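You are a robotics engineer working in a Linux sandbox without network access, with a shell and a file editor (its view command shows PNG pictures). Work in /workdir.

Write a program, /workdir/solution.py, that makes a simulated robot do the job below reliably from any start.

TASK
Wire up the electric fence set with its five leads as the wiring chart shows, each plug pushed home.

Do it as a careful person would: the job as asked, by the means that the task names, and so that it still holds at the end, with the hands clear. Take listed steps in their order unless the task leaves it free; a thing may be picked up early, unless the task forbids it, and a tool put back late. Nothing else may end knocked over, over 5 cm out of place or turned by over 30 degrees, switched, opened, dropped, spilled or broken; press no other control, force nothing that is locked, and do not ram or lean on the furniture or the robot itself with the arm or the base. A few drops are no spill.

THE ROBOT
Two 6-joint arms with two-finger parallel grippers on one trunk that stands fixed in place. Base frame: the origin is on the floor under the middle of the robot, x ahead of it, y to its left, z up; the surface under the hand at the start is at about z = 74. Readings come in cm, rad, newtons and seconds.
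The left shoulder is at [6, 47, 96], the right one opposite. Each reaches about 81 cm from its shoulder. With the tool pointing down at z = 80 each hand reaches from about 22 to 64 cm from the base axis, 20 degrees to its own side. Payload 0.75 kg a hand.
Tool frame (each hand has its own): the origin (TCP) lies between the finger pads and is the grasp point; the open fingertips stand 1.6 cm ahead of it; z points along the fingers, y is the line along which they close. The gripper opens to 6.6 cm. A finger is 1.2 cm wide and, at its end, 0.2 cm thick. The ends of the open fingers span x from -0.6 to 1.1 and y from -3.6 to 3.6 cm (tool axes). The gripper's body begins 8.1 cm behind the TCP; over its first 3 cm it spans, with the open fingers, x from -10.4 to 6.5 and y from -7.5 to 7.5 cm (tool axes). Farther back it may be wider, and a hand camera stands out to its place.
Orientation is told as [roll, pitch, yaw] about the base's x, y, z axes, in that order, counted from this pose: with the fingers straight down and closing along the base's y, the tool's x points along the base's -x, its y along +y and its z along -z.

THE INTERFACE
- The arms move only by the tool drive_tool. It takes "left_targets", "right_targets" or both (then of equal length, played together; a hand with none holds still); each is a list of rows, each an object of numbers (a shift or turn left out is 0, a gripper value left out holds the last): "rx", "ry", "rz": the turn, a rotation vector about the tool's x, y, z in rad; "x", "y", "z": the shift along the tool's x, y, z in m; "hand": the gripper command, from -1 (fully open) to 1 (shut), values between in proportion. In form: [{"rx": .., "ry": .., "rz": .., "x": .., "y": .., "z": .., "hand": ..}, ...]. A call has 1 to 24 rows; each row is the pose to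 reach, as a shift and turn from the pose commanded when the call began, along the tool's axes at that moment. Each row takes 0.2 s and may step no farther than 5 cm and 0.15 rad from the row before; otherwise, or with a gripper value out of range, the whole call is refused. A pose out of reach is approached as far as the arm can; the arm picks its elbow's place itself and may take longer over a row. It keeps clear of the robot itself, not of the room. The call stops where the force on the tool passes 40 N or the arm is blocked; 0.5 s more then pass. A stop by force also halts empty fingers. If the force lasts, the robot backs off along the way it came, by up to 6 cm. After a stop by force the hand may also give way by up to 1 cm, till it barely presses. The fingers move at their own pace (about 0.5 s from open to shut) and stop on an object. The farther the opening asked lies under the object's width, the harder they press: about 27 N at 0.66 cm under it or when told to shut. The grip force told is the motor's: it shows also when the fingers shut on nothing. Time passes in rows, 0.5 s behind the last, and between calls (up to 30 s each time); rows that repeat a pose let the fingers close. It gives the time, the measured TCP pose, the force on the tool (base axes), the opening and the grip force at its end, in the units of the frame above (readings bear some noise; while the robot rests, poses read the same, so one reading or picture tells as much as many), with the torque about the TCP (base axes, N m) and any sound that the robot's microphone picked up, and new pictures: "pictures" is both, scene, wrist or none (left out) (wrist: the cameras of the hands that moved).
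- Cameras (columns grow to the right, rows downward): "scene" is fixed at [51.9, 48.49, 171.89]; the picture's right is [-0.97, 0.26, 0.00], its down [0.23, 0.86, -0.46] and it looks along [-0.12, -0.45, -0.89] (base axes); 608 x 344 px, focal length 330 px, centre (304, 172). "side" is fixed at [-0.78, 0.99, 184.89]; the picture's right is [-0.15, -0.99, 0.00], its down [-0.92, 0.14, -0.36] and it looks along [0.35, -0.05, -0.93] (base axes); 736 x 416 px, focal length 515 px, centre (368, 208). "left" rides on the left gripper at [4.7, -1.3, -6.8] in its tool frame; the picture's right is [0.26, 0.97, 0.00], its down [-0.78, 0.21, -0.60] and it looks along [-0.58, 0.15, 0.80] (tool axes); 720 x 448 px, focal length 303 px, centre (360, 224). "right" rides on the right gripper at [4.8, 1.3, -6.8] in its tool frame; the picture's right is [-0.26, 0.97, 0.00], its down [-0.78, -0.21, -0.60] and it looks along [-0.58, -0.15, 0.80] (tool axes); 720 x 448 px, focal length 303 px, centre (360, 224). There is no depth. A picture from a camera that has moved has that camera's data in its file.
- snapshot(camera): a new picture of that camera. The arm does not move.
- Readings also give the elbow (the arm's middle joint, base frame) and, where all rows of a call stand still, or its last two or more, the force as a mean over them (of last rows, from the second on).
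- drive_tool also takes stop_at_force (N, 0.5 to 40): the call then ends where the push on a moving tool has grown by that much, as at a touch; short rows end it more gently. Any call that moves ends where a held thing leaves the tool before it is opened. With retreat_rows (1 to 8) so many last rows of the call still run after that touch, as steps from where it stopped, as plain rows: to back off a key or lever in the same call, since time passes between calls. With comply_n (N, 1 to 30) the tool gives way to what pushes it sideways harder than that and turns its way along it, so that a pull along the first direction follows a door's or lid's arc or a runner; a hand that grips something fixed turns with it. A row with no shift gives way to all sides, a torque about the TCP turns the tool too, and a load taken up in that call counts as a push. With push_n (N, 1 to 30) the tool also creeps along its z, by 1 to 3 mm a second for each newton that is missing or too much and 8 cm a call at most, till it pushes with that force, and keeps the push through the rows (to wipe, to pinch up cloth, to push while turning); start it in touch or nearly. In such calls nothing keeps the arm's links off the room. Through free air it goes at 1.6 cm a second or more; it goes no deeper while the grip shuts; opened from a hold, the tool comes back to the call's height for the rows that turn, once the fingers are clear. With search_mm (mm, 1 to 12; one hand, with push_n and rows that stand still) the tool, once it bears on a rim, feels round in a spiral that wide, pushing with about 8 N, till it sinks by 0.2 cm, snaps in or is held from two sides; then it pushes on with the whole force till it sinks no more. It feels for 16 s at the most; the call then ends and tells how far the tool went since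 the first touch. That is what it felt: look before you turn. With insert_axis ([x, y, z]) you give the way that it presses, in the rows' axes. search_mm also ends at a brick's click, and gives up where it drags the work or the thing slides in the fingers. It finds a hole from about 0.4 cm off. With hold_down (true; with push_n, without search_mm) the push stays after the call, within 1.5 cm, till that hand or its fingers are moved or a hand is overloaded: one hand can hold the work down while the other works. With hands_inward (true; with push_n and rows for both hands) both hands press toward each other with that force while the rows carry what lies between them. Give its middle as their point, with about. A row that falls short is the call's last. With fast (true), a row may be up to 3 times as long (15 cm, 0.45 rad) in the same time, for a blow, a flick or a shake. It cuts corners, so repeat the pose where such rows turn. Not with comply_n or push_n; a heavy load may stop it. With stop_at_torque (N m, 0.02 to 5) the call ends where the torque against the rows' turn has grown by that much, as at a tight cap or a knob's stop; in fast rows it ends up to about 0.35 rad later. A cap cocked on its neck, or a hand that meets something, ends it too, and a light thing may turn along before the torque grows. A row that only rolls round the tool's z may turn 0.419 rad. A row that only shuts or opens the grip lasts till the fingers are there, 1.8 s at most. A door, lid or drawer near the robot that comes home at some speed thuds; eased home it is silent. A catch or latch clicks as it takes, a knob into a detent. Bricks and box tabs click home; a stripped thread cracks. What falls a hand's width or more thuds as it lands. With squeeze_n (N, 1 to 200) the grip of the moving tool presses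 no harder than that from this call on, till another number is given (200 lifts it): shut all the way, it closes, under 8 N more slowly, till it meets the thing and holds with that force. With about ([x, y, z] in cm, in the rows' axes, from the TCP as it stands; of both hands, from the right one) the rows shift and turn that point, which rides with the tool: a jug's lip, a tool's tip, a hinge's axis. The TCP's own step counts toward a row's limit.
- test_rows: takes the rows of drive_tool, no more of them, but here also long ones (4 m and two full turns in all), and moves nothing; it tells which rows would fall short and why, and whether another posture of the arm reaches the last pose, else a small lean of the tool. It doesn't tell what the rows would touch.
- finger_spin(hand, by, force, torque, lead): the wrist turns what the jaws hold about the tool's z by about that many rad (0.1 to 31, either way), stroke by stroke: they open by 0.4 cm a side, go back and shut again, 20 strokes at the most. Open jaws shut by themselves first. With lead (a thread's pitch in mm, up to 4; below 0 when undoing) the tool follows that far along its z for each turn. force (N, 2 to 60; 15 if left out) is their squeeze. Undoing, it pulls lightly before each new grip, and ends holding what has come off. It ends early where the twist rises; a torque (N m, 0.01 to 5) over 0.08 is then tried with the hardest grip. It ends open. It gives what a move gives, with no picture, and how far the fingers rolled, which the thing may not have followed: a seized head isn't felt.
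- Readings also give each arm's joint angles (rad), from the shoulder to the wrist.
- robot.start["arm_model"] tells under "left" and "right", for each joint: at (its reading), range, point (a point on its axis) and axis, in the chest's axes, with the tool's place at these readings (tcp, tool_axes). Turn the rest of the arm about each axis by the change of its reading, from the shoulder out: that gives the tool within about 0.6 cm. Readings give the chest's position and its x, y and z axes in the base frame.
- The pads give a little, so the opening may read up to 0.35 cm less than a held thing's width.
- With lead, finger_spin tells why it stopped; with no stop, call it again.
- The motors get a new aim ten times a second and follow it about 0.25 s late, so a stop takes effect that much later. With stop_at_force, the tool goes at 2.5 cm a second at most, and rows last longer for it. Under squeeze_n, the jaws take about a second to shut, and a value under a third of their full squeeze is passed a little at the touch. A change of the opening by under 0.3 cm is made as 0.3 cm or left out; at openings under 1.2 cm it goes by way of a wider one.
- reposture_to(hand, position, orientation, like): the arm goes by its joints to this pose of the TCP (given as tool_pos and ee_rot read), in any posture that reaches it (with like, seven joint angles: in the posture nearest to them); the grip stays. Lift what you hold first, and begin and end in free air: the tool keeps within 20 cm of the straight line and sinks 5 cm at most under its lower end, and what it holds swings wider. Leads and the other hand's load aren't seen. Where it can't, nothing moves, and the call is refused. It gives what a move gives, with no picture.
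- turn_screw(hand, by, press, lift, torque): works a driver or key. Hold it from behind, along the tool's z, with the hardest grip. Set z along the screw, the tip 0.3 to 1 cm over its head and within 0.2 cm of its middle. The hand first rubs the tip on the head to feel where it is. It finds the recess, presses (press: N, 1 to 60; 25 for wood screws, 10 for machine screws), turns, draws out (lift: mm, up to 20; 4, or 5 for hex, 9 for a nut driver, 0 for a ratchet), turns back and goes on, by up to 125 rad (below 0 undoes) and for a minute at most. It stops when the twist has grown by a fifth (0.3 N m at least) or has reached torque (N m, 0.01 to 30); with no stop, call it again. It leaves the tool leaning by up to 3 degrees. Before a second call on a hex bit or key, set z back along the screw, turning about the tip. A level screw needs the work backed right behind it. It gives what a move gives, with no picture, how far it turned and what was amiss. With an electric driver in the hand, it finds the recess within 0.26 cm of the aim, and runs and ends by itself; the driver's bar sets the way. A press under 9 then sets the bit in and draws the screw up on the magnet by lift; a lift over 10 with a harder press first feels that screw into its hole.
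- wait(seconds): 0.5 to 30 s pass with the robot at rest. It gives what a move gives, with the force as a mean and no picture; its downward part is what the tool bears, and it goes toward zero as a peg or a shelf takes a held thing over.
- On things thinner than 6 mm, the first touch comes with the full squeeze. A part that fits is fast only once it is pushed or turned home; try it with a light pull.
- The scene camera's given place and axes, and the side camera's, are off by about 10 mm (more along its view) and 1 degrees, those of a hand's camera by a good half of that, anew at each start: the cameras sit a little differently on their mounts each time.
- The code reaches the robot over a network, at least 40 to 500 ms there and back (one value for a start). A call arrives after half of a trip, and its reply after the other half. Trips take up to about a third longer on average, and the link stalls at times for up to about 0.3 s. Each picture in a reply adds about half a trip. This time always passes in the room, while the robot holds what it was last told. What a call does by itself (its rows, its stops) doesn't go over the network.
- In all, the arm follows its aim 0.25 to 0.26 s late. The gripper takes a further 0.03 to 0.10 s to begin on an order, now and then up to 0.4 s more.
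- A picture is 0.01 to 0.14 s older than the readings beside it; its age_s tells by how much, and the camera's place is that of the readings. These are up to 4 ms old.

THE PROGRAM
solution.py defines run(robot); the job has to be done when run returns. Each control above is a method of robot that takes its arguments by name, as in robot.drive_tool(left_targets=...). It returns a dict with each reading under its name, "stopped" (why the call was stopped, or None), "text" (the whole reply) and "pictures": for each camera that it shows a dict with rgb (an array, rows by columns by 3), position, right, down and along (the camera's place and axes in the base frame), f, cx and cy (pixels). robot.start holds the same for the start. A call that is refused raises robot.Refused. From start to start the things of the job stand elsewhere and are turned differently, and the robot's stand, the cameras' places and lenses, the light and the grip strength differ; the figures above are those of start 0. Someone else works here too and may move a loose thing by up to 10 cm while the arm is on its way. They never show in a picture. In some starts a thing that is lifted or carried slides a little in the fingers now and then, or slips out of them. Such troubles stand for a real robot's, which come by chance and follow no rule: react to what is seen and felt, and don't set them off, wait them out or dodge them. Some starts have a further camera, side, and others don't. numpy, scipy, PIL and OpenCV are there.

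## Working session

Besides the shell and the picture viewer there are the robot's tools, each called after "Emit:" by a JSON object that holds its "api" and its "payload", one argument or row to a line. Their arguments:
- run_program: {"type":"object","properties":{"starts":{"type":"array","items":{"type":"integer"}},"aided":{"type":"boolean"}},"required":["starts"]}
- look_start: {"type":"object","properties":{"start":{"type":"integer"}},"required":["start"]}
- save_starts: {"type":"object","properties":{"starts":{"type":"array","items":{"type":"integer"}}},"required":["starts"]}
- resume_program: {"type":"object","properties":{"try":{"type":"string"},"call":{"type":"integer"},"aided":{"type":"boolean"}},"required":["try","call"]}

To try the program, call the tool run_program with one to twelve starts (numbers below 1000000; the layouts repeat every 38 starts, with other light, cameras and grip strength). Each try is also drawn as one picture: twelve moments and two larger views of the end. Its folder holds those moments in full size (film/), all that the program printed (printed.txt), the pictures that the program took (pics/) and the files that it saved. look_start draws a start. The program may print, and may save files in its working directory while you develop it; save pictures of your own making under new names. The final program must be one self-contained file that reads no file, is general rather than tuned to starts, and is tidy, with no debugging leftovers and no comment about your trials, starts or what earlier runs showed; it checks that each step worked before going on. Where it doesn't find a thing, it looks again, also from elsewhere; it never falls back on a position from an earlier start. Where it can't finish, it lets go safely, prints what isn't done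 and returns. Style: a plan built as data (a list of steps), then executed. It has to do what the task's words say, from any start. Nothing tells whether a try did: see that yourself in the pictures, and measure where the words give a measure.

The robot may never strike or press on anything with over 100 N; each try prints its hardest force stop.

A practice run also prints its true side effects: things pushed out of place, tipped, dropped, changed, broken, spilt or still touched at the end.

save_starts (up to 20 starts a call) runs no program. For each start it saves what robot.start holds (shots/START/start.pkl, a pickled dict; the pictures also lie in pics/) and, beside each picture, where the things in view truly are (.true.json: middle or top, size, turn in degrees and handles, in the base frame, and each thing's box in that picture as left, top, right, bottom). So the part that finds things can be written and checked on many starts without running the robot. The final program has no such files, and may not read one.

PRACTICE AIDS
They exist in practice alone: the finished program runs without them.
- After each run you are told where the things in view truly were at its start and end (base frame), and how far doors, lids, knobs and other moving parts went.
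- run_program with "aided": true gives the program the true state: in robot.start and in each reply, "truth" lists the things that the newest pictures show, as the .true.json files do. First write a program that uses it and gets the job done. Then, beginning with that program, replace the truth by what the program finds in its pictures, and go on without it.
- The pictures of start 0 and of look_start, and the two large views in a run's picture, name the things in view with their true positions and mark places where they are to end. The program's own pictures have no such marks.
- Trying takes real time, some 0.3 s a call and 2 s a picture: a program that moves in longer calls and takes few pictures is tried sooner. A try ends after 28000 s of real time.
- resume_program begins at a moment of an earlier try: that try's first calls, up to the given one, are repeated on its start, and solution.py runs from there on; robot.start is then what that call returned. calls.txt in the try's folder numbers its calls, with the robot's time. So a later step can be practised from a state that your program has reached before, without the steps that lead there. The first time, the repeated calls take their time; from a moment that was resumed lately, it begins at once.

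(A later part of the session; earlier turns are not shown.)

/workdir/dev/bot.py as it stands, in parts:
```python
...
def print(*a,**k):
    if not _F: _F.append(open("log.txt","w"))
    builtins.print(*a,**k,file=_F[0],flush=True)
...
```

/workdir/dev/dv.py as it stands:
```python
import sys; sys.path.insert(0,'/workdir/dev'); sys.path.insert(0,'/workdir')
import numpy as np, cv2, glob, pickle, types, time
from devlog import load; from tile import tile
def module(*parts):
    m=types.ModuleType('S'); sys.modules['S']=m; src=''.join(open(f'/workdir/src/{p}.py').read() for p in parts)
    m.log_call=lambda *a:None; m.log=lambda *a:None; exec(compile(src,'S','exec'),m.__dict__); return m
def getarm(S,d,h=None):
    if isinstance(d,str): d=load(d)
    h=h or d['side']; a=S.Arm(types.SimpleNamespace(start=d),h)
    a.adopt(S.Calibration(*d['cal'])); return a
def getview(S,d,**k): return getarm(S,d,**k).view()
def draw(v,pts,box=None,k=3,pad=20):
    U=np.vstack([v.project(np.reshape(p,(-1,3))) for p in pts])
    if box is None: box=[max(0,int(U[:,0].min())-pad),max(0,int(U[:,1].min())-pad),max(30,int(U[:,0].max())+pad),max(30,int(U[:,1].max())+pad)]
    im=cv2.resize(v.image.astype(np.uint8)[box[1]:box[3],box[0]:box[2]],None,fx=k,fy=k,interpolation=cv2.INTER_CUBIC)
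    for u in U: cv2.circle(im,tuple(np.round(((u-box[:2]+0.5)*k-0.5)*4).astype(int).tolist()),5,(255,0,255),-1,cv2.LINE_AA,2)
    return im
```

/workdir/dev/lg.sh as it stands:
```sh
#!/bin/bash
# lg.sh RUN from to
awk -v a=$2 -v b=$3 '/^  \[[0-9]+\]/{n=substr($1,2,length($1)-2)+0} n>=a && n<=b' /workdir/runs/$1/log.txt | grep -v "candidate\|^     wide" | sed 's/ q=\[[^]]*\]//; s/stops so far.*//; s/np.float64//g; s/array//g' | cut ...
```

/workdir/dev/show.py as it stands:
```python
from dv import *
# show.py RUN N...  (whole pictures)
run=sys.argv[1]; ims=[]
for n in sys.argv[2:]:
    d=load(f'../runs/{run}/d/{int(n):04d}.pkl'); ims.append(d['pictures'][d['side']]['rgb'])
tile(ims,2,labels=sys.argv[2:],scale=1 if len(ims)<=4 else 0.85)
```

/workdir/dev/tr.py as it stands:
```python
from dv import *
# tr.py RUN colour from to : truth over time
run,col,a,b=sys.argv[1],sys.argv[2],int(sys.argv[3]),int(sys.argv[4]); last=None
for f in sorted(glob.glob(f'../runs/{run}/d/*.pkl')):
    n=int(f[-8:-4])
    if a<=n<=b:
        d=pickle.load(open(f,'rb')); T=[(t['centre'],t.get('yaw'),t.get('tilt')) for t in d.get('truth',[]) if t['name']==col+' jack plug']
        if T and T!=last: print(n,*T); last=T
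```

View /workdir/dev/t.png

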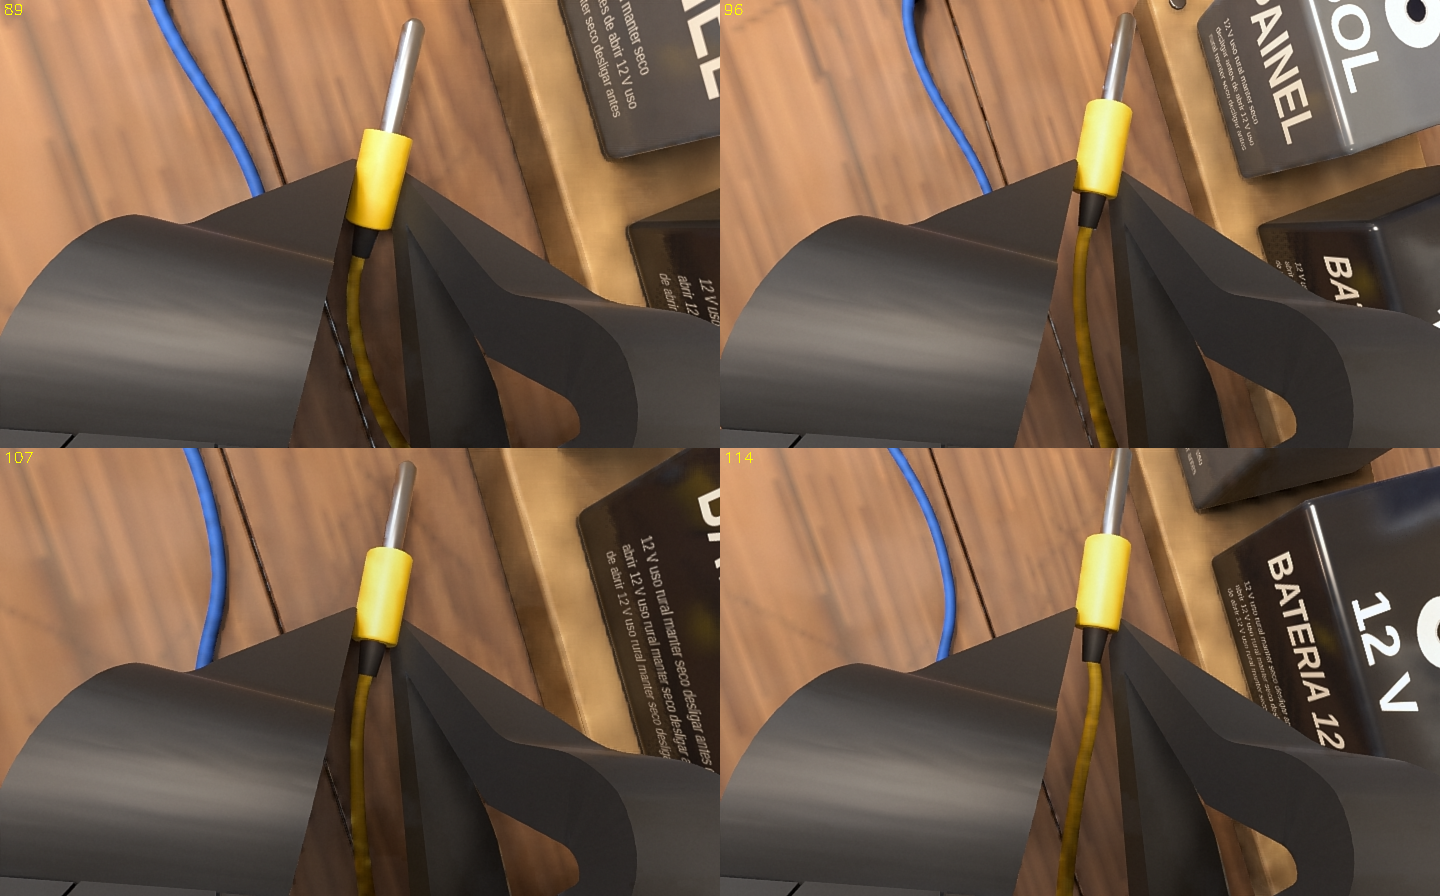

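```bash
cd /workdir/dev && cat > hl.py <<'EOF'
import glob,re,sys
# holds at the first look at the socket, and the outcome
rows=[]
for run in sorted(glob.glob(f'../runs/{sys.argv[1]}')):
    cur=None;n=0
    for l in open(run+'/log.txt'):
        m=re.match(r'  \[(\d+)\]',l)
        if m: n=int(m[1])
        if l.startswith('plug in'): cur=dict(run=run[8:],n=n,h=None,ev=[],rings=0,miss=0)
        if cur is None: continue
        if l.startswith('   held'): h=tuple(map(float,re.search(r'back (\S+) depth (\S+) angle (\S+)',l).groups()))
        if l.startswith('   ring '):
            if cur['h'] is None: cur['h']=h; cur['n0']=n
            cur['rings']+=1; cur['miss']+=float(l.split()[-1])<0.42
        if l.startswith('   entry'): cur['ev'].append('e')
        if l.startswith('   felt'): cur['ev'].append('F')
        if l.startswith('   regrip'): cur['ev'].append('R')
        if l.startswith('   pushed'): cur['ev'].append('p')
        if 'is home' in l or l.startswith('Could not') or 'did not work' in l:
            if cur['h']: rows.append((cur['h'][2],cur,n,'' if 'is home' in l else l.strip()[-40:]))
            cur=None
lo=float(sys.argv[2]); hi=float(sys.argv[3])
for a,c,n,o in sorted(rows,key=lambda r:r[0]):
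    if lo<=a<=hi or o or len(c['ev'])>2: print(c['run'],c['n0'],c['h'],'calls',n-c['n0'],'rings',c['rings'],c['miss'],''.join(c['ev']),o)
print(len(rows))
EOF
python hl.py '037_*' 62 90; python hl.py '049_*' 62 90
```

```text
037_start4 840 (1.59, 1.29, 50.7) calls 76 rings 3 0 eRR 
037_start3 479 (1.37, 1.25, 54.7) calls 73 rings 3 0 eRR 
037_start30 541 (1.36, 1.17, 55.2) calls 69 rings 3 0 eRR 
037_start4 525 (1.34, 1.27, 56.5) calls 100 rings 3 0 eRRR 
037_start12 465 (1.3, 1.41, 58.2) calls 64 rings 3 0 eFRR 
037_start0 299 (1.54, 1.22, 60.6) calls 80 rings 3 0 eRR 
037_start30 205 (1.3, 0.99, 60.6) calls 76 rings 3 1 eRR 
037_start15 160 (1.31, 0.95, 61.1) calls 77 rings 3 1 eRR 
037_start6 30 (1.22, 1.33, 62.1) calls 56 rings 3 0 eR 
037_start0 693 (1.38, 1.01, 62.8) calls 33 rings 3 0 e 
037_start0 193 (1.41, 1.31, 63.0) calls 76 rings 3 0 eRR 
037_start23 41 (1.53, 0.97, 63.1) calls 56 rings 3 1 eR 
037_start23 412 (1.11, 1.22, 63.2) calls 49 rings 5 0 eFeF 
037_start30 681 (1.47, 1.28, 63.4) calls 78 rings 3 0 eRR 
037_start23 361 (1.48, 1.04, 63.8) calls 32 rings 3 1 e 
037_start9 120 (1.5, 0.95, 64.3) calls 28 rings 3 1 e 
037_start23 501 (1.62, 1.03, 64.7) calls 30 rings 3 0 e 
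037_start4 736 (1.54, 1.07, 64.7) calls 57 rings 3 0 eR 
037_start23 584 (1.56, 0.87, 66.1) calls 27 rings 3 0 e 
037_start0 51 (1.49, 0.95, 66.2) calls 77 rings 3 0 eFRR 
037_start20 698 (1.37, 0.92, 66.4) calls 75 rings 3 0 eRR 
037_start6 830 (1.47, 0.97, 67.0) calls 102 rings 3 1 eRRR 
99
049_start50 547 (1.32, 1.3, 50.7) calls 27 rings 3 1 eFp 
049_start22 329 (1.5, 1.35, 52.1) calls 52 rings 4 0 eFep 
049_start31 352 (1.86, 1.27, 52.9) calls 31 rings 3 0 eFp 
049_start28 467 (1.5, 1.1, 56.3) calls 29 rings 3 0 eFp 
049_start50 429 (1.33, 1.29, 56.6) calls 22 rings 3 0 eFp 
049_start31 714 (1.08, 0.93, 60.2) calls 25 rings 3 0 eFp 
049_start33 397 (1.41, 1.18, 60.9) calls 44 rings 4 0 eFep 
049_start25 534 (1.21, 1.32, 61.8) calls 29 rings 3 0 eFp 
049_start42 33 (1.25, 1.34, 62.0) calls 35 rings 3 0 ep 
049_start44 33 (1.39, 1.2, 62.2) calls 51 rings 4 2 eFep 
049_start25 473 (1.44, 0.97, 62.3) calls 43 rings 3 0 ep 
049_start33 32 (1.22, 1.5, 62.3) calls 37 rings 3 0 ep 
049_start33 103 (1.47, 0.97, 62.5) calls 37 rings 3 0 ep 
049_start22 144 (1.36, 1.39, 62.6) calls 38 rings 3 0 ep 
049_start42 219 (1.44, 1.08, 62.9) calls 38 rings 3 0 ep 
049_start42 476 (1.48, 1.07, 63.1) calls 36 rings 3 0 ep 
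049_start14 30 (1.43, 1.37, 63.2) calls 40 rings 3 0 ep 
049_start22 537 (1.49, 1.1, 63.5) calls 35 rings 3 0 ep 
049_start37 647 (1.33, 1.11, 63.7) calls 28 rings 3 0 eFp 
049_start31 431 (1.53, 0.97, 63.9) calls 38 rings 3 1 ep 
049_start31 585 (1.18, 0.9, 64.0) calls 50 rings 5 0 eFep 
98
```

```bash
cd /workdir/dev && python tr.py 049_start31 blue 0 500 | cut -c1-120 | awk 'NR%1==0' | head -50; grep -n "^plug in\|^found blue" ../runs/049_start31/log.txt | cut -c1-200
```

```text
1 ([47.4, 40.4, 74.7], 176.0, 90) ([38.0, 6.9, 74.7], 164.0, 90)
30 ([47.4, 40.4, 74.7], 176.0, 90) ([38.0, 6.8, 74.7], 163.0, 90)
43 ([47.4, 40.4, 74.7], 176.0, 90) ([37.9, 6.8, 74.7], 163.0, 90)
47 ([47.5, 40.4, 74.7], 172.0, 90) ([37.9, 6.7, 74.7], 165.0, 90)
50 ([47.2, 40.6, 74.7], 169.0, 90) ([37.6, 6.8, 74.7], 164.0, 90)
53 ([47.4, 40.6, 74.7], 169.0, 90) ([37.8, 6.7, 74.7], 164.0, 90)
70 ([47.4, 40.7, 74.7], 168.0, 90) ([37.8, 6.7, 74.7], 164.0, 90)
101 ([46.8, 40.3, 74.7], -96.0, 82) ([37.0, 7.4, 74.7], 161.0, 90)
109 ([45.1, 40.1, 74.7], -14.0, 90) ([34.5, 6.3, 74.7], -21.0, 90)
115 ([45.8, 39.4, 74.7], -15.0, 90) ([35.3, 6.0, 74.7], -20.0, 90)
125 ([44.2, 37.5, 74.7], -13.0, 90) ([34.5, 3.3, 74.7], -15.0, 90)
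131 ([45.1, 37.1, 74.7], -21.0, 90) ([35.4, 3.4, 74.7], -13.0, 90)
134 ([49.7, 35.8, 76.9], -76.0, 29) ([43.4, 14.2, 75.4], 65.0, 69)
146 ([47.9, 36.0, 74.7], -28.0, 90) ([36.5, 2.9, 74.7], -15.0, 90)
156 ([47.5, 35.5, 74.7], -61.0, 82) ([37.4, 3.2, 74.7], -8.0, 90)
166 ([45.1, 33.3, 74.7], -26.0, 90) ([35.6, -0.6, 74.7], -8.0, 90)
172 ([45.3, 32.7, 74.7], -34.0, 90) ([36.2, -0.5, 74.7], -7.0, 90)
175 ([49.7, 34.0, 77.4], -107.0, 15) ([42.1, 12.9, 75.2], 101.0, 73)
177 ([50.0, 34.5, 77.2], -107.0, 21) ([43.4, 14.1, 75.3], 110.0, 72)
178 ([49.6, 35.9, 78.1], -101.0, 33) ([45.5, 16.0, 75.3], 112.0, 71)
196 ([55.0, 40.8, 76.5], -121.0, 43) ([44.8, 15.0, 74.9], 130.0, 78)
209 ([55.2, 41.8, 76.0], -137.0, 55) ([44.1, 14.2, 74.7], 130.0, 82)
212 ([55.7, 43.3, 75.8], -132.0, 60) ([43.6, 13.6, 74.7], 137.0, 86)
412 ([55.7, 43.7, 75.6], -129.0, 65) ([43.6, 13.7, 77.5], 137.0, 86)
424 ([56.5, 44.1, 75.5], -151.0, 67) ([42.2, 15.3, 75.2], -147.0, 103)
428 ([56.6, 44.3, 75.2], -169.0, 73) ([42.2, 15.3, 78.6], -151.0, 101)
431 ([57.5, 43.5, 75.1], -40.0, 74) ([50.0, 19.4, 84.8], 30.0, 1)
433 ([57.4, 43.4, 74.8], -25.0, 81) ([52.7, 20.3, 84.2], 30.0, 0)
434 ([57.3, 44.0, 74.7], -25.0, 82) ([54.9, 22.0, 84.1], 30.0, 0)
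449 ([57.3, 44.8, 74.7], -30.0, 82) ([54.9, 22.0, 81.8], 29.0, 1)
469 ([57.3, 44.9, 74.7], -31.0, 82) ([55.0, 22.0, 80.5], 28.0, 0)
191:plug in yellow REGULADOR SOL left [45.55  3.68 74.57]
370:plug in yellow PAINEL SOL left [44.27 32.46 74.63]
514:plug in yellow PAINEL SOL left [38.5  28.49 74.62]
683:plug in green ELETRIFICADOR TERRA right [44.73 -8.67 74.69]
829:plug in green TESTE TERRA right [ 43.99 -41.77  74.7 ]
939:plug in green TESTE TERRA right [ 37.88 -36.11  74.65]
1127:found blue [(array([44.2 , 14.1 , 74.59]), array([-0.55, -0.83, -0.03]), np.float64(1.07))] expected [array([38.17,  7.37, 74.52]), array([47.74, 38.99, 74.54])]
1129:plug in blue BATERIA 12 V left [44.2  14.1  74.59]
1341:found blue [] expected []
1393:found blue [] expected []
1445:found blue [] expected []
1458:plug in red ELETRIFICADOR CERCA right [35.26 -9.31 74.66]
1607:plug in red TESTE CERCA right [ 41.31 -32.91  74.57]
1804:plug in black REGULADOR CARGA right [31.88  9.08 74.56]
1984:plug in black ELETRIFICADOR 12 V right [ 44.28 -10.21  75.86]
2168:found blue [] expected []
2222:found blue [] expected []
2274:found blue [] expected []
2324:found blue [] expected []
2376:found blue [] expected []
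2428:found blue [] expected []
```

View /workdir/runs/049_start31/film.png

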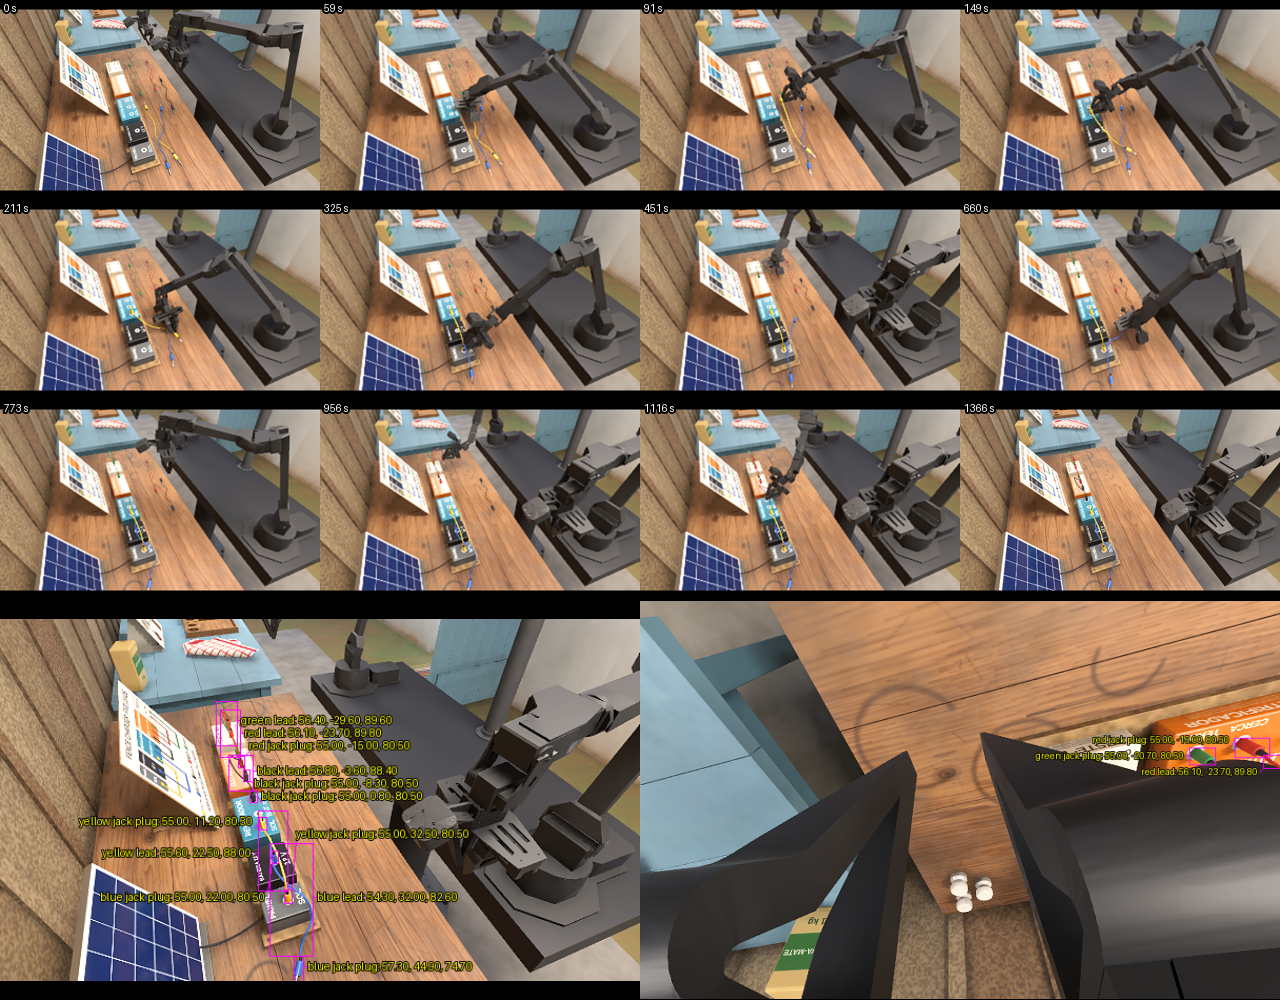

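```bash
cd /workdir/dev && dev=1; ./lg.sh 049_start33 440 515 150 | grep -v "^     push\|   miss" | awk '!/^  \[/ || /PIC|stopp/' | cut -c1-160 | head -70; python tr.py 049_start33 black 430 740 | cut -c1-100
```

```text
  [441] t=686 r n=1 p=[ 53.42 -13.06  83.99] e=[ 0.11 -0.05 -0.8 ] F=[ 5  4 -4] w=2.56 PIC  
   gap -0.00 support 0.86 snap 1 hole [ 55.26 -13.45  80.21]
   truth [('bla', [55.0, -13.3, 80.5], 78.0, 0)]
The black plug in ELETRIFICADOR 12 V is home.
  [443] t=691 r n=14 p=[ 38.64  -9.93 104.02] e=[-0.25 -0.15  0.68] F=[-6 -8 -4] w=1.26 PIC  
found black [(([46.57,  2.76, 74.8 ]), ([-0.64,  0.77, -0.06]), (0.9))] expected []
   truth [('bla', [45.7, 3.5, 74.8], -18.0, 82), ('bla', [55.0, -13.3, 80.5], 78.0, 0)]
plug in black REGULADOR CARGA left [46.57  2.76 74.8 ]
  [445] t=699 l n=14 p=[46.19 12.28 84.75] e=[ 0.04  0.37 -0.3 ] F=[-6  4  1] w=1.26 PIC  
   size up [46.78  2.47 74.62] [-0.58  0.81 -0.09] -> [-0.6   0.79 -0.16] planes 0.75
   sized [46.7   2.73 74.96] [-0.59  0.79 -0.16] 0.57
   truth [('bla', [45.7, 3.5, 74.8], -18.0, 82), ('bla', [55.0, -13.3, 80.5], 78.0, 0)]
grasp [100.  -5.] cost 5.0
  [446] t=703 l n=10 p=[45.59  3.52 81.06] e=[-0.    0.2   0.93] F=[-6  5  1] w=2.76 PIC  
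   refind [46.62  2.63 74.93] [-0.57  0.8  -0.16] moved [-0.08 -0.1  -0.02] 0.67 1
  [447] t=705 l n=4 p=[46.28  2.76 77.78] e=[-0.04 -0.07  0.71] F=[-6  5  2] w=2.76 PIC  
   refind [46.7   2.66 74.92] [-0.59  0.8  -0.15] moved [ 0.09  0.02 -0.01] 0.78 1
   sunk, miss [-0.07  0.02 -0.03] up 0.04 Fz 1.7
  [455] t=713 l n=1 p=[46.49  2.63 79.18] e=[ 0.04 -0.02 -0.77] F=[ 0  1 -4] w=1.25 PIC  
   held [1.7  0.03 1.1 ] back 1.47 depth 1.30 angle 98.2 skew 0.1 tip [4.66 0.03 0.67] 0.47
spot [46.93 -9.37 74.69] [ 0.5  -0.87  0.  ] cost 6.9
   sunk, miss [ 0.12  0.05 -0.39] up 0.38 Fz 10.0
  [468] t=731 l n=1 p=[45.62 -7.27 75.41] e=[-0.03 -0.    0.01] F=[-4  4  4] w=1.34 PIC  
   held [ 1.75 -0.01  1.82] back 1.72 depth 0.99 angle 61.3 skew -0.8 tip [ 4.38 -0.05  3.25] 0.53
   sunk, miss [ 0.53  0.06 -0.57] up 0.78 Fz 13.0
  [476] t=741 l n=1 p=[45.81 -7.1  79.03] e=[-0.42  0.22 -1.45] F=[-1  1 -3] w=1.02 PIC  
   held [1.61 0.07 1.24] back 1.53 depth 0.53 angle 62.5 skew 1.4 tip [4.26 0.15 2.62] 0.53
  [481] t=750 l n=1 p=[49.51 -4.85 86.32] e=[0.09 0.01 0.93] F=[-2  6  2] w=1.02 PIC  
   held [1.82 0.03 0.87] back 1.66 depth 0.35 angle 71.5 skew -0.2 tip [4.66 0.02 1.82] 0.57
spot [46.93 -7.91 74.69] [ 0.5  -0.87  0.  ] cost 6.5
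   sunk, miss [ 0.37 -0.15 -0.2 ] up 0.38 Fz 10.0
Could not plug in the black lead's second end: the plug has shifted in the fingers.
  [496] t=776 r n=13 p=[ 38.96  -9.77 103.21] e=[ 0.29 -0.19 -0.12] F=[-7 -8 -4] w=1.26 PIC  
found black [(([45.21, -6.18, 73.99]), ([-0.78, -0.58,  0.22]), (0.78))] expected [([46.57,  2.76, 74.8 ])]
   truth [('bla', [43.7, -6.8, 75.3], -63.0, 105), ('bla', [55.0, -13.3, 80.5], 78.0, 0)]
plug in black REGULADOR CARGA right [45.21 -6.18 73.99]
  [497] t=780 r n=12 p=[ 44.97 -17.16  83.18] e=[0.52 0.4  1.08] F=[2 0 2] w=1.26 PIC  
Could not plug in the black lead's second end: the black plug does not show from close by.
  [501] t=788 r n=12 p=[ 38.85  -9.73 103.53] e=[ 0.1  -0.07  0.2 ] F=[-6 -8 -4] w=1.26 PIC  
found black [(([45.19, -6.22, 73.96]), ([-0.79, -0.58,  0.21]), (0.8))] expected [([45.21, -6.18, 73.99])]
   truth [('bla', [43.7, -6.8, 75.3], -63.0, 105), ('bla', [55.0, -13.3, 80.5], 78.0, 0)]
plug in black REGULADOR CARGA right [45.19 -6.22 73.96]
  [502] t=792 r n=12 p=[ 44.18 -17.39  83.3 ] e=[-0.25  0.21  1.24] F=[1 1 2] w=1.26 PIC  
Could not plug in the black lead's second end: the black plug does not show from close by.
  [507] t=803 l n=14 p=[ 24.02   6.15 103.61] e=[ 0.01  0.23 -0.34] F=[-3  8 -4] w=1.26 PIC  
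found blue [(([ 27.86, -11.62,  74.55]), ([-0.01, -1.  , -0.01]), (1.07)), (([27.85, 21.92, 74.52]), ([-0.,  1.,  0.]), (0.97))] expected [([27.82, 21
   truth [('blu', [27.4, 22.9, 74.7], 180.0, 90), ('blu', [27.3, -12.4, 74.7], 180.0, 90)]
plug in blue REGULADOR BAT left [ 27.86 -11.62  74.55]
  [508] t=806 l n=9 p=[34.43 -4.55 85.58] e=[-0.05  0.03  1.05] F=[-7  9  0] w=1.26 PIC  
   size up [ 27.79 -11.61  74.67] [-0. -1.  0.] -> [-0.01 -1.   -0.01] planes 0.85
   sized [ 27.8  -11.61  74.69] [-0.01 -1.   -0.01] 0.60
   truth [('blu', [27.4, 22.9, 74.7], 180.0, 90), ('blu', [27.3, -12.4, 74.7], 180.0, 90)]
grasp [55.  0.] cost 0.9
  [509] t=810 l n=18 p=[27.69 -8.66 79.63] e=[-0.05  0.11 -1.09] F=[ 4 -8 -3] w=2.76 PIC  
   refind [ 27.75 -11.4   74.69] [ 0.   -1.    0.01] moved [-0.05  0.21  0.  ] 1.05 1
  [510] t=812 l n=3 p=[ 27.92 -10.32  77.64] e=[0.34 0.14 1.18] F=[-2  5  2] w=2.76 PIC  
   refind [ 27.73 -11.41  74.69] [ 0. -1.  0.] moved [-0.02 -0.01  0.  ] 1.06 1
441 ([45.7, 3.5, 74.8], -18.0, 82) ([55.0, -13.3, 80.5], 78.0, 0)
455 ([45.5, 3.7, 77.9], -20.0, 82) ([55.0, -13.3, 80.5], 78.0, 0)
468 ([46.4, -9.2, 75.4], -96.0, 108) ([55.0, -13.3, 80.5], 78.0, 0)
476 ([46.3, -8.5, 79.9], -88.0, 115) ([55.0, -13.3, 80.5], 78.0, 0)
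481 ([48.6, -4.7, 84.6], -8.0, 15) ([55.0, -13.3, 80.5], 78.0, 0)
496 ([43.7, -6.8, 75.3], -63.0, 105) ([55.0, -13.3, 80.5], 78.0, 0)
644 ([44.0, -6.7, 79.1], -63.0, 105) ([55.0, -13.3, 80.5], 78.0, 0)
654 ([43.7, -6.1, 75.9], 160.0, 117) ([55.0, -13.3, 80.5], 78.0, 0)
662 ([43.6, -6.2, 78.9], 174.0, 105) ([55.0, -13.3, 80.5], 78.0, 0)
675 ([43.6, -11.4, 75.3], 174.0, 106) ([55.0, -13.3, 80.5], 78.0, 0)
682 ([43.8, -10.1, 78.5], 176.0, 108) ([55.0, -13.3, 80.5], 78.0, 0)
698 ([43.9, -6.4, 75.3], -177.0, 106) ([55.0, -13.3, 80.5], 78.0, 0)
```

```bash
cd /workdir/dev && python show.py 049_start33 475 477 499 504
```

```text
Traceback (most recent call last):
  File "/workdir/dev/show.py", line 5, in <module>
    d=load(f'../runs/{run}/d/{int(n):04d}.pkl'); ims.append(d['pictures'][d['side']]['rgb'])
  File "/workdir/dev/devlog.py", line 18, in load
    d=pickle.load(open(f,'rb'))
                  ~~~~^^^^^^^^
FileNotFoundError: [Errno 2] No such file or directory: '../runs/049_start33/d/0475.pkl'
```

```bash
cd /workdir/dev && python show.py 049_start33 468 476 496 497; ./lg.sh 049_start33 636 735 150 | grep -v "^     push\|   miss" | awk '!/^  \[/ || /stopp/' | cut -c1-150 | head -60
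```

```text
   refind [45.1  -6.36 74.69] [-0.79 -0.57  0.23] moved [ 0.29 -0.13  0.  ] 0.88 1
   refind [45.06 -6.38 74.69] [-0.79 -0.58  0.2 ] moved [-0.04 -0.02  0.  ] 0.88 1
   sunk, miss [-0.05 -0.21 -0.03] up 0.05 Fz 5.8
   held [ 1.66  0.03 -0.02] back 1.55 depth 0.63 angle 114.5 skew 0.9 tip [ 4.38  0.08 -1.26] 0.48
spot [43.93 -6.11 74.69] [0.17 0.98 0.  ] cost 3.0
   sunk, miss [ 0.31  0.22 -0.2 ] up 0.35 Fz 11.7
   held [ 1.67 -0.04  1.4 ] back 1.61 depth 0.65 angle 62.3 skew -1.0 tip [ 4.32 -0.1   2.79] 0.56
   sunk, miss [ 0.54  0.05 -0.57] up 0.79 Fz 14.3
   held [ 1.49 -0.    1.27] back 1.35 depth 0.75 angle 67.5 skew -0.5 tip [ 4.26 -0.03  2.41] 0.74
spot [ 43.93 -11.21  74.69] [0.17 0.98 0.  ] cost 3.2
   sunk, miss [ 0.31  0.09 -0.19] up 0.34 Fz 11.1
   held [ 1.5  -0.    1.25] back 1.36 depth 0.71 angle 66.9 skew -0.2 tip [ 4.25 -0.01  2.42] 0.61
   sunk, miss [ 0.52  0.02 -0.59] up 0.79 Fz 18.5
   held [2.63 0.04 2.21] back 2.79 depth 0.76 angle 58.5 skew 0.2 tip [5.18 0.06 3.77] 0.70
spot [43.93 -7.41 74.69] [0.17 0.98 0.  ] cost 2.6
   sunk, miss [ 0.33  0.08 -0.18] up 0.35 Fz 11.6
Could not plug in the black lead's second end: the black plug does not sit well in the fingers.
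found black [(([44.31, -7.38, 74.86]), ([ 0.1 ,  0.99, -0.04]), (0.95))] expected [([45.1 , -6.18, 74.14])]
   truth [('bla', [43.9, -6.4, 75.3], -177.0, 106), ('bla', [55.0, -13.3, 80.5], 78.0, 0)]
plug in black REGULADOR CARGA right [44.31 -7.38 74.86]
   size up [44.86 -7.8  74.39] [0.34 0.94 0.03] -> [0.01 0.95 0.31] planes 0.81
   size up [44.23 -7.41 74.97] [0.06 1.   0.04] -> [0.01 0.95 0.31] planes 0.78
   size up [44.26 -7.37 74.98] [ 0.34  0.94 -0.04] -> [0.02 0.96 0.27] planes 0.82
Could not plug in the black lead's second end: two views of the black plug disagree.
found black [(([44.22, -7.24, 74.78]), ([ 0.1 ,  0.99, -0.05]), (0.97))] expected [([44.31, -7.38, 74.86])]
   truth [('bla', [43.9, -6.4, 75.3], -177.0, 106), ('bla', [55.0, -13.3, 80.5], 78.0, 0)]
plug in black REGULADOR CARGA right [44.22 -7.24 74.78]
   size up [44.96 -7.85 74.34] [0.3  0.95 0.05] -> [0.02 0.96 0.28] planes 0.81
   size up [44.29 -7.44 74.94] [0.07 1.   0.03] -> [0.01 0.96 0.28] planes 0.78
   size up [44.35 -7.39 74.86] [ 0.39  0.91 -0.11] -> [0.03 0.96 0.26] planes 0.83
Could not plug in the black lead's second end: two views of the black plug disagree.
found black [(([44.22, -7.33, 74.82]), ([ 0.1 ,  0.99, -0.04]), (0.94))] expected [([44.22, -7.24, 74.78])]
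   truth [('bla', [43.9, -6.4, 75.3], -177.0, 106), ('bla', [55.0, -13.3, 80.5], 78.0, 0)]
plug in black REGULADOR CARGA left [44.22 -7.33 74.82]
   size up [44.9  -7.81 74.48] [ 0.44  0.9  -0.07] -> [0.03 0.96 0.26] planes 0.79
   size up [44.49 -7.87 74.24] [0.07 0.99 0.07] -> [0.02 0.96 0.28] planes 0.79
   size up [44.79 -7.7  74.5 ] [0.28 0.96 0.03] -> [0.04 0.97 0.23] planes 0.82
   sized [44.63 -7.52 74.69] [0.04 0.97 0.23] 0.55
   truth [('bla', [43.9, -6.4, 75.3], -177.0, 106), ('bla', [55.0, -13.3, 80.5], 78.0, 0)]
grasp [120. -10.] cost 1007.1
Could not plug in the black lead's second end: the black plug lies out of the gripper's way.
found black [(([44.28, -7.31, 74.83]), ([ 0.1 ,  0.99, -0.04]), (1.0))] expected [([44.22, -7.33, 74.82])]
   truth [('bla', [43.9, -6.4, 75.3], -177.0, 106), ('bla', [55.0, -13.3, 80.5], 78.0, 0)]
plug in black REGULADOR CARGA right [44.28 -7.31 74.83]
   size up [44.77 -7.56 74.56] [0.29 0.95 0.06] -> [0.01 0.96 0.28] planes 0.81
   size up [44.26 -7.45 74.88] [0.05 1.   0.07] -> [0.01 0.96 0.29] planes 0.77
   size up [44.72 -7.69 74.48] [ 0.31  0.95 -0.01] -> [0.02 0.96 0.27] planes 0.82
Could not plug in the black lead's second end: two views of the black plug disagree.
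found black [(([44.22, -7.3 , 74.85]), ([ 0.1 ,  0.99, -0.03]), (0.97))] expected [([44.28, -7.31, 74.83])]
   truth [('bla', [43.9, -6.4, 75.3], -177.0, 106), ('bla', [55.0, -13.3, 80.5], 78.0, 0)]
plug in black REGULADOR CARGA left [44.22 -7.3  74.85]
   size up [45.06 -7.75 74.36] [ 0.49  0.87 -0.11] -> [0.02 0.96 0.28] planes 0.80
   size up [44.46 -7.75 74.26] [0.07 1.   0.06] -> [0.01 0.95 0.3 ] planes 0.81
   size up [44.84 -7.76 74.51] [ 0.3   0.95 -0.01] -> [0.04 0.98 0.21] planes 0.84
   sized [44.7  -7.58 74.69] [0.04 0.97 0.22] 0.53
   truth [('bla', [43.9, -6.4, 75.3], -177.0, 106), ('bla', [55.0, -13.3, 80.5], 78.0, 0)]
grasp [120. -10.] cost 1007.2
Could not plug in the black lead's second end: the black plug lies out of the gripper's way.
NOT DONE: plug in the black lead's second end
```

View /workdir/dev/t.png

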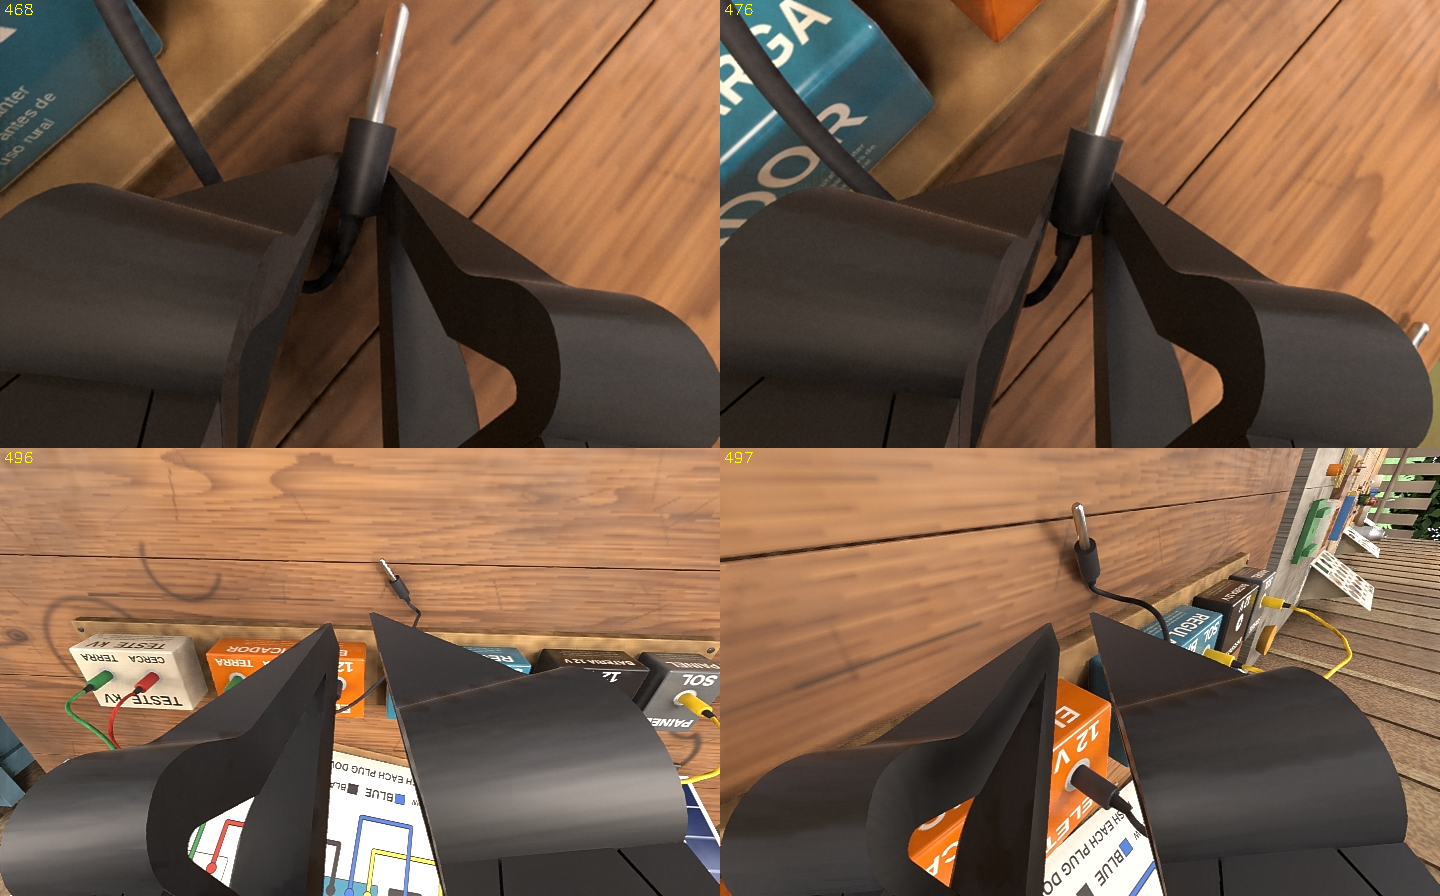

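```bash
cd /workdir/dev && ./lg.sh 049_start44 644 658 170 | grep -v "^     push\|   miss" | cut -c1-170; echo; ./lg.sh 049_start25 250 266 170 | cut -c1-170; echo;  ./lg.sh 049_start37 608 618 170 | cut -c1-170
```

```text
  [644] t=1059 r n=11 p=[ 33.55 -39.46  81.31] e=[-0.11  0.12  0.2 ] F=[4 2 0] w=2.83 PIC  
   refind [ 32.64 -38.87  74.69] [-0.85  0.52 -0.01] moved [-0.    0.07  0.  ] 1.08 1
  [645] t=1061 r n=4 p=[ 32.98 -39.1   77.21] e=[0.54 0.07 0.25] F=[1 0 2] w=2.83 PIC  
   refind [ 32.61 -38.92  74.69] [-0.85  0.52 -0.01] moved [-0.03 -0.05  0.  ] 0.97 1
  [646] t=1062 r n=2 p=[ 33.24 -39.26  76.18] e=[0.79 0.13 0.57] F=[2 1 2] w=2.83   
  [647] t=1063 r n=1 p=[ 33.11 -39.13  76.  ] e=[0.63 0.13 0.63] F=[2 0 2] w=2.83   
  [648] t=1064 r n=1 p=[ 33.06 -39.2   75.77] e=[0.6  0.16 0.58] F=[2 1 2] w=2.83   
  [649] t=1065 r n=1 p=[ 33.04 -39.23  75.7 ] e=[0.58 0.15 0.67] F=[1 0 7] w=2.83   
  [650] t=1066 r n=1 p=[ 33.06 -39.22  75.7 ] e=[-0.08  0.02  0.51] F=[-9  0  8] w=2.86   
  [651] t=1067 r n=1 p=[ 33.08 -39.22  75.69] e=[-0.04  0.05  0.51] F=[-6  0 15] w=2.9   
   sunk, miss [-0.   -0.01 -0.06] up 0.06 Fz 15.3
  [652] t=1068 r n=1 p=[ 33.07 -39.22  75.69] e=[-0.01  0.   -0.  ] F=[-6 -1  8] w=2.86   
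  [653] t=1069 r n=4 p=[ 33.   -39.45  75.71] e=[-0.08 -0.23  0.02] F=[ 1 -1  6] w=1.24  stopped in row 1 (right hand): the force on the tool passed its limit at 40 N (th
  [654] t=1070 r n=4 p=[ 32.96 -39.38  75.71] e=[-0.04  0.07  0.  ] F=[-1  1  1] w=1.26   
  [655] t=1072 r n=4 p=[ 32.92 -39.4   79.11] e=[-0.6  -0.09 -0.75] F=[ 0  0 -4] w=1.26   
  [656] t=1073 r n=1 p=[ 32.94 -39.4   79.14] e=[-0.54 -0.1  -0.62] F=[-1  1 -3] w=1.26 PIC  
   held [ 1.65 -0.01  1.25] back 1.41 depth 1.09 angle 83.4 skew 0.0 tip [ 4.62 -0.01  1.59] 0.66
spot [ 32.73 -39.4   74.69] [-0.5   0.87  0.  ] cost 2.1
  [657] t=1076 r n=10 p=[ 34.92 -43.67  78.26] e=[-0.32 -0.02  0.32] F=[-4  1  2] w=1.26   
  [658] t=1078 r n=2 p=[ 35.1  -43.71  78.1 ] e=[0.08 0.03 0.32] F=[-6  0  3] w=1.31   

  [250] t=373 r n=10 p=[ 36.62 -31.81  83.21] e=[0.42 0.14 0.5 ] F=[1 1 2] w=1.25 PIC  
   size up [ 44.18 -40.95  74.34] [-0.56 -0.83  0.02] -> [-0.29 -0.95 -0.14] planes 0.82
   sized [ 43.54 -40.21  74.82] [-0.28 -0.95 -0.13] 0.60
   truth [('red', [50.0, -20.0, 80.5], -85.0, 0), ('red', [42.9, -40.9, 74.7], 156.0, 82)]
grasp [110.  10.] cost 9.6
  [251] t=379 r n=23 p=[ 42.06 -41.48  80.95] e=[-0.23  0.41 -0.16] F=[ 3  0 -2] w=2.77 PIC  
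   refind [ 43.41 -39.86  74.77] [-0.26 -0.96 -0.12] moved [-0.13  0.35 -0.05] 0.69 1
  [252] t=381 r n=4 p=[ 42.72 -40.18  77.5 ] e=[-0.11 -0.13  0.21] F=[-4  0  3] w=2.77 PIC  
   refind [ 43.48 -39.73  74.69] [-0.27 -0.96 -0.09] moved [ 0.08  0.13 -0.09] 0.81 1
  [253] t=382 r n=2 p=[ 43.03 -39.95  76.81] e=[-0.11 -0.15  0.85] F=[-13  -5  16] w=2.64   
   sunk, miss [-0.23 -0.01 -0.9 ] up 0.92 Fz 15.7
  [254] t=383 r n=1 p=[ 43.03 -39.95  76.8 ] e=[ 0.    0.   -0.01] F=[-10  -4  13] w=2.64   
  [255] t=384 r n=2 p=[ 43.08 -39.95  76.82] e=[-0.53 -0.08 -0.75] F=[-11  -4   6] w=2.57   
  [256] t=385 r n=1 p=[ 43.35 -39.91  77.73] e=[ 0.42  0.11 -0.09] F=[ 2  0 -4] w=2.77   
  [257] t=386 r n=3 p=[ 43.31 -39.81  77.78] e=[ 0.02  0.16 -0.48] F=[ 4 -1 -3] w=1.88   
  [258] t=387 r n=3 p=[ 43.61 -39.91  77.13] e=[0.42 0.16 1.17] F=[-16  -3  21] w=1.72   
   sunk, miss [-0.52 -0.59 -1.01] up 1.12 Fz 21.4
  [259] t=388 r n=1 p=[ 43.6  -39.91  77.13] e=[-0.01 -0.    0.  ] F=[-10  -6  16] w=1.75   
  [260] t=389 r n=2 p=[ 43.79 -39.83  77.28] e=[-0.59 -0.03 -0.93] F=[-2  1 -1] w=1.88   
  [261] t=390 r n=4 p=[ 43.84 -39.67  77.36] e=[0.05 0.16 0.08] F=[ 0  0 -1] w=0.0   
  [262] t=392 r n=3 p=[ 43.81 -39.72  77.35] e=[0.02 0.11 0.07] F=[-2  1 -2] w=2.81   
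  [263] t=393 r n=1 p=[ 43.8  -39.71  77.36] e=[-0.01  0.01  0.01] F=[-1  0 -3] w=2.81   
  [264] t=394 r n=3 p=[ 43.83 -39.66  77.38] e=[0.02 0.06 0.03] F=[-2  0 -2] w=2.81   
  [265] t=395 r n=4 p=[ 43.06 -40.47  82.35] e=[ 0.27  0.38 -0.14] F=[ 4  0 -3] w=2.81   
Could not plug in the red lead's second end: the fingers did not close on the red plug alone.
  [266] t=399 r n=17 p=[ 33.72 -29.51 103.81] e=[ 0.08 -0.38  0.16] F=[-4 -3 -2] w=1.29 PIC  
found red [(([ 42.77, -41.8 ,  74.39]), ([-0.46, -0.89,  0.08]), (0.87))] expected [([ 43.54, -40.34,  74.28])]
   truth [('red', [50.0, -20.0, 80.5], -85.0, 0), ('red', [42.2, -42.4, 74.7], 151.0, 82)]
plug in red TESTE CERCA right [ 42.77 -41.8   74.39]

  [608] t=964 r n=1 p=[ 48.07 -13.03  83.66] e=[ 0.11 -0.01 -0.73] F=[ 5  5 -3] w=2.58 PIC  
   gap 0.01 support 0.86 snap 1 hole [ 50.3  -13.29  80.28]
   truth [('bla', [50.0, -13.3, 80.5], 73.0, 0)]
The black plug in ELETRIFICADOR 12 V is home.
  [609] t=966 r n=4 p=[ 44.   -12.59  86.57] e=[ 0.22  0.03 -0.54] F=[ 4  5 -4] w=2.58   
  [610] t=969 r n=14 p=[ 33.73  -9.55 104.3 ] e=[-0.18  0.02  0.9 ] F=[-6 -6 -3] w=1.28 PIC  
found black [(([40.76,  2.06, 75.41]), ([-0.73,  0.64, -0.22]), (0.82))] expected []
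   truth [('bla', [39.8, 2.8, 74.9], -75.0, 78), ('bla', [50.0, -13.3, 80.5], 73.0, 0)]
plug in black REGULADOR CARGA right [40.76  2.06 75.41]
  [611] t=975 r n=18 p=[35.98 -8.81 83.65] e=[0.39 0.25 1.13] F=[1 1 2] w=1.28 PIC  
  [612] t=977 r n=1 p=[35.95 -8.82 83.58] e=[-0.03 -0.01 -0.07] F=[ 0  0 -1] w=1.28   
  [613] t=978 r n=3 p=[36.11 -8.77 83.69] e=[0.13 0.04 0.04] F=[1 0 0] w=2.78   
  [614] t=980 r n=4 p=[ 35.3  -10.85  87.63] e=[-0.11  0.4  -0.43] F=[ 4  3 -4] w=2.78   
Could not plug in the black lead's second end: the black plug does not show from close by.
  [615] t=984 r n=17 p=[ 33.9   -9.7  103.87] e=[ 0.12 -0.23  0.47] F=[-5 -7 -3] w=1.28 PIC  
found black [(([40.85,  2.33, 74.77]), ([-0.8 ,  0.6 , -0.08]), (0.77))] expected [([40.76,  2.06, 75.41])]
   truth [('bla', [39.8, 2.8, 74.9], -75.0, 78), ('bla', [50.0, -13.3, 80.5], 73.0, 0)]
  [616] t=988 r n=12 p=[ 33.62 -50.   104.14] e=[-0.12  0.12 -0.14] F=[ 6 -1  2] w=1.28   
plug in black REGULADOR CARGA left [40.85  2.33 74.77]
  [617] t=992 l n=14 p=[40.5   9.94 86.66] e=[0.06 0.53 0.15] F=[-4  5  1] w=1.26 PIC  
   size up [40.94  2.27 75.07] [-0.72  0.69 -0.04] -> [-0.74  0.64 -0.22] planes 0.78
   sized [40.92  2.34 75.18] [-0.74  0.64 -0.22] 0.62
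   truth [('bla', [39.8, 2.8, 74.9], -75.0, 78), ('bla', [50.0, -13.3, 80.5], 73.0, 0)]
grasp [90.  0.] cost 3.7
  [618] t=995 l n=7 p=[40.49  2.78 81.04] e=[ 0.23 -0.    0.54] F=[-5  6  1] w=2.75 PIC  
   refind [40.97  2.26 75.18] [-0.72  0.66 -0.22] moved [ 0.05 -0.07 -0.01] 0.76 1
```

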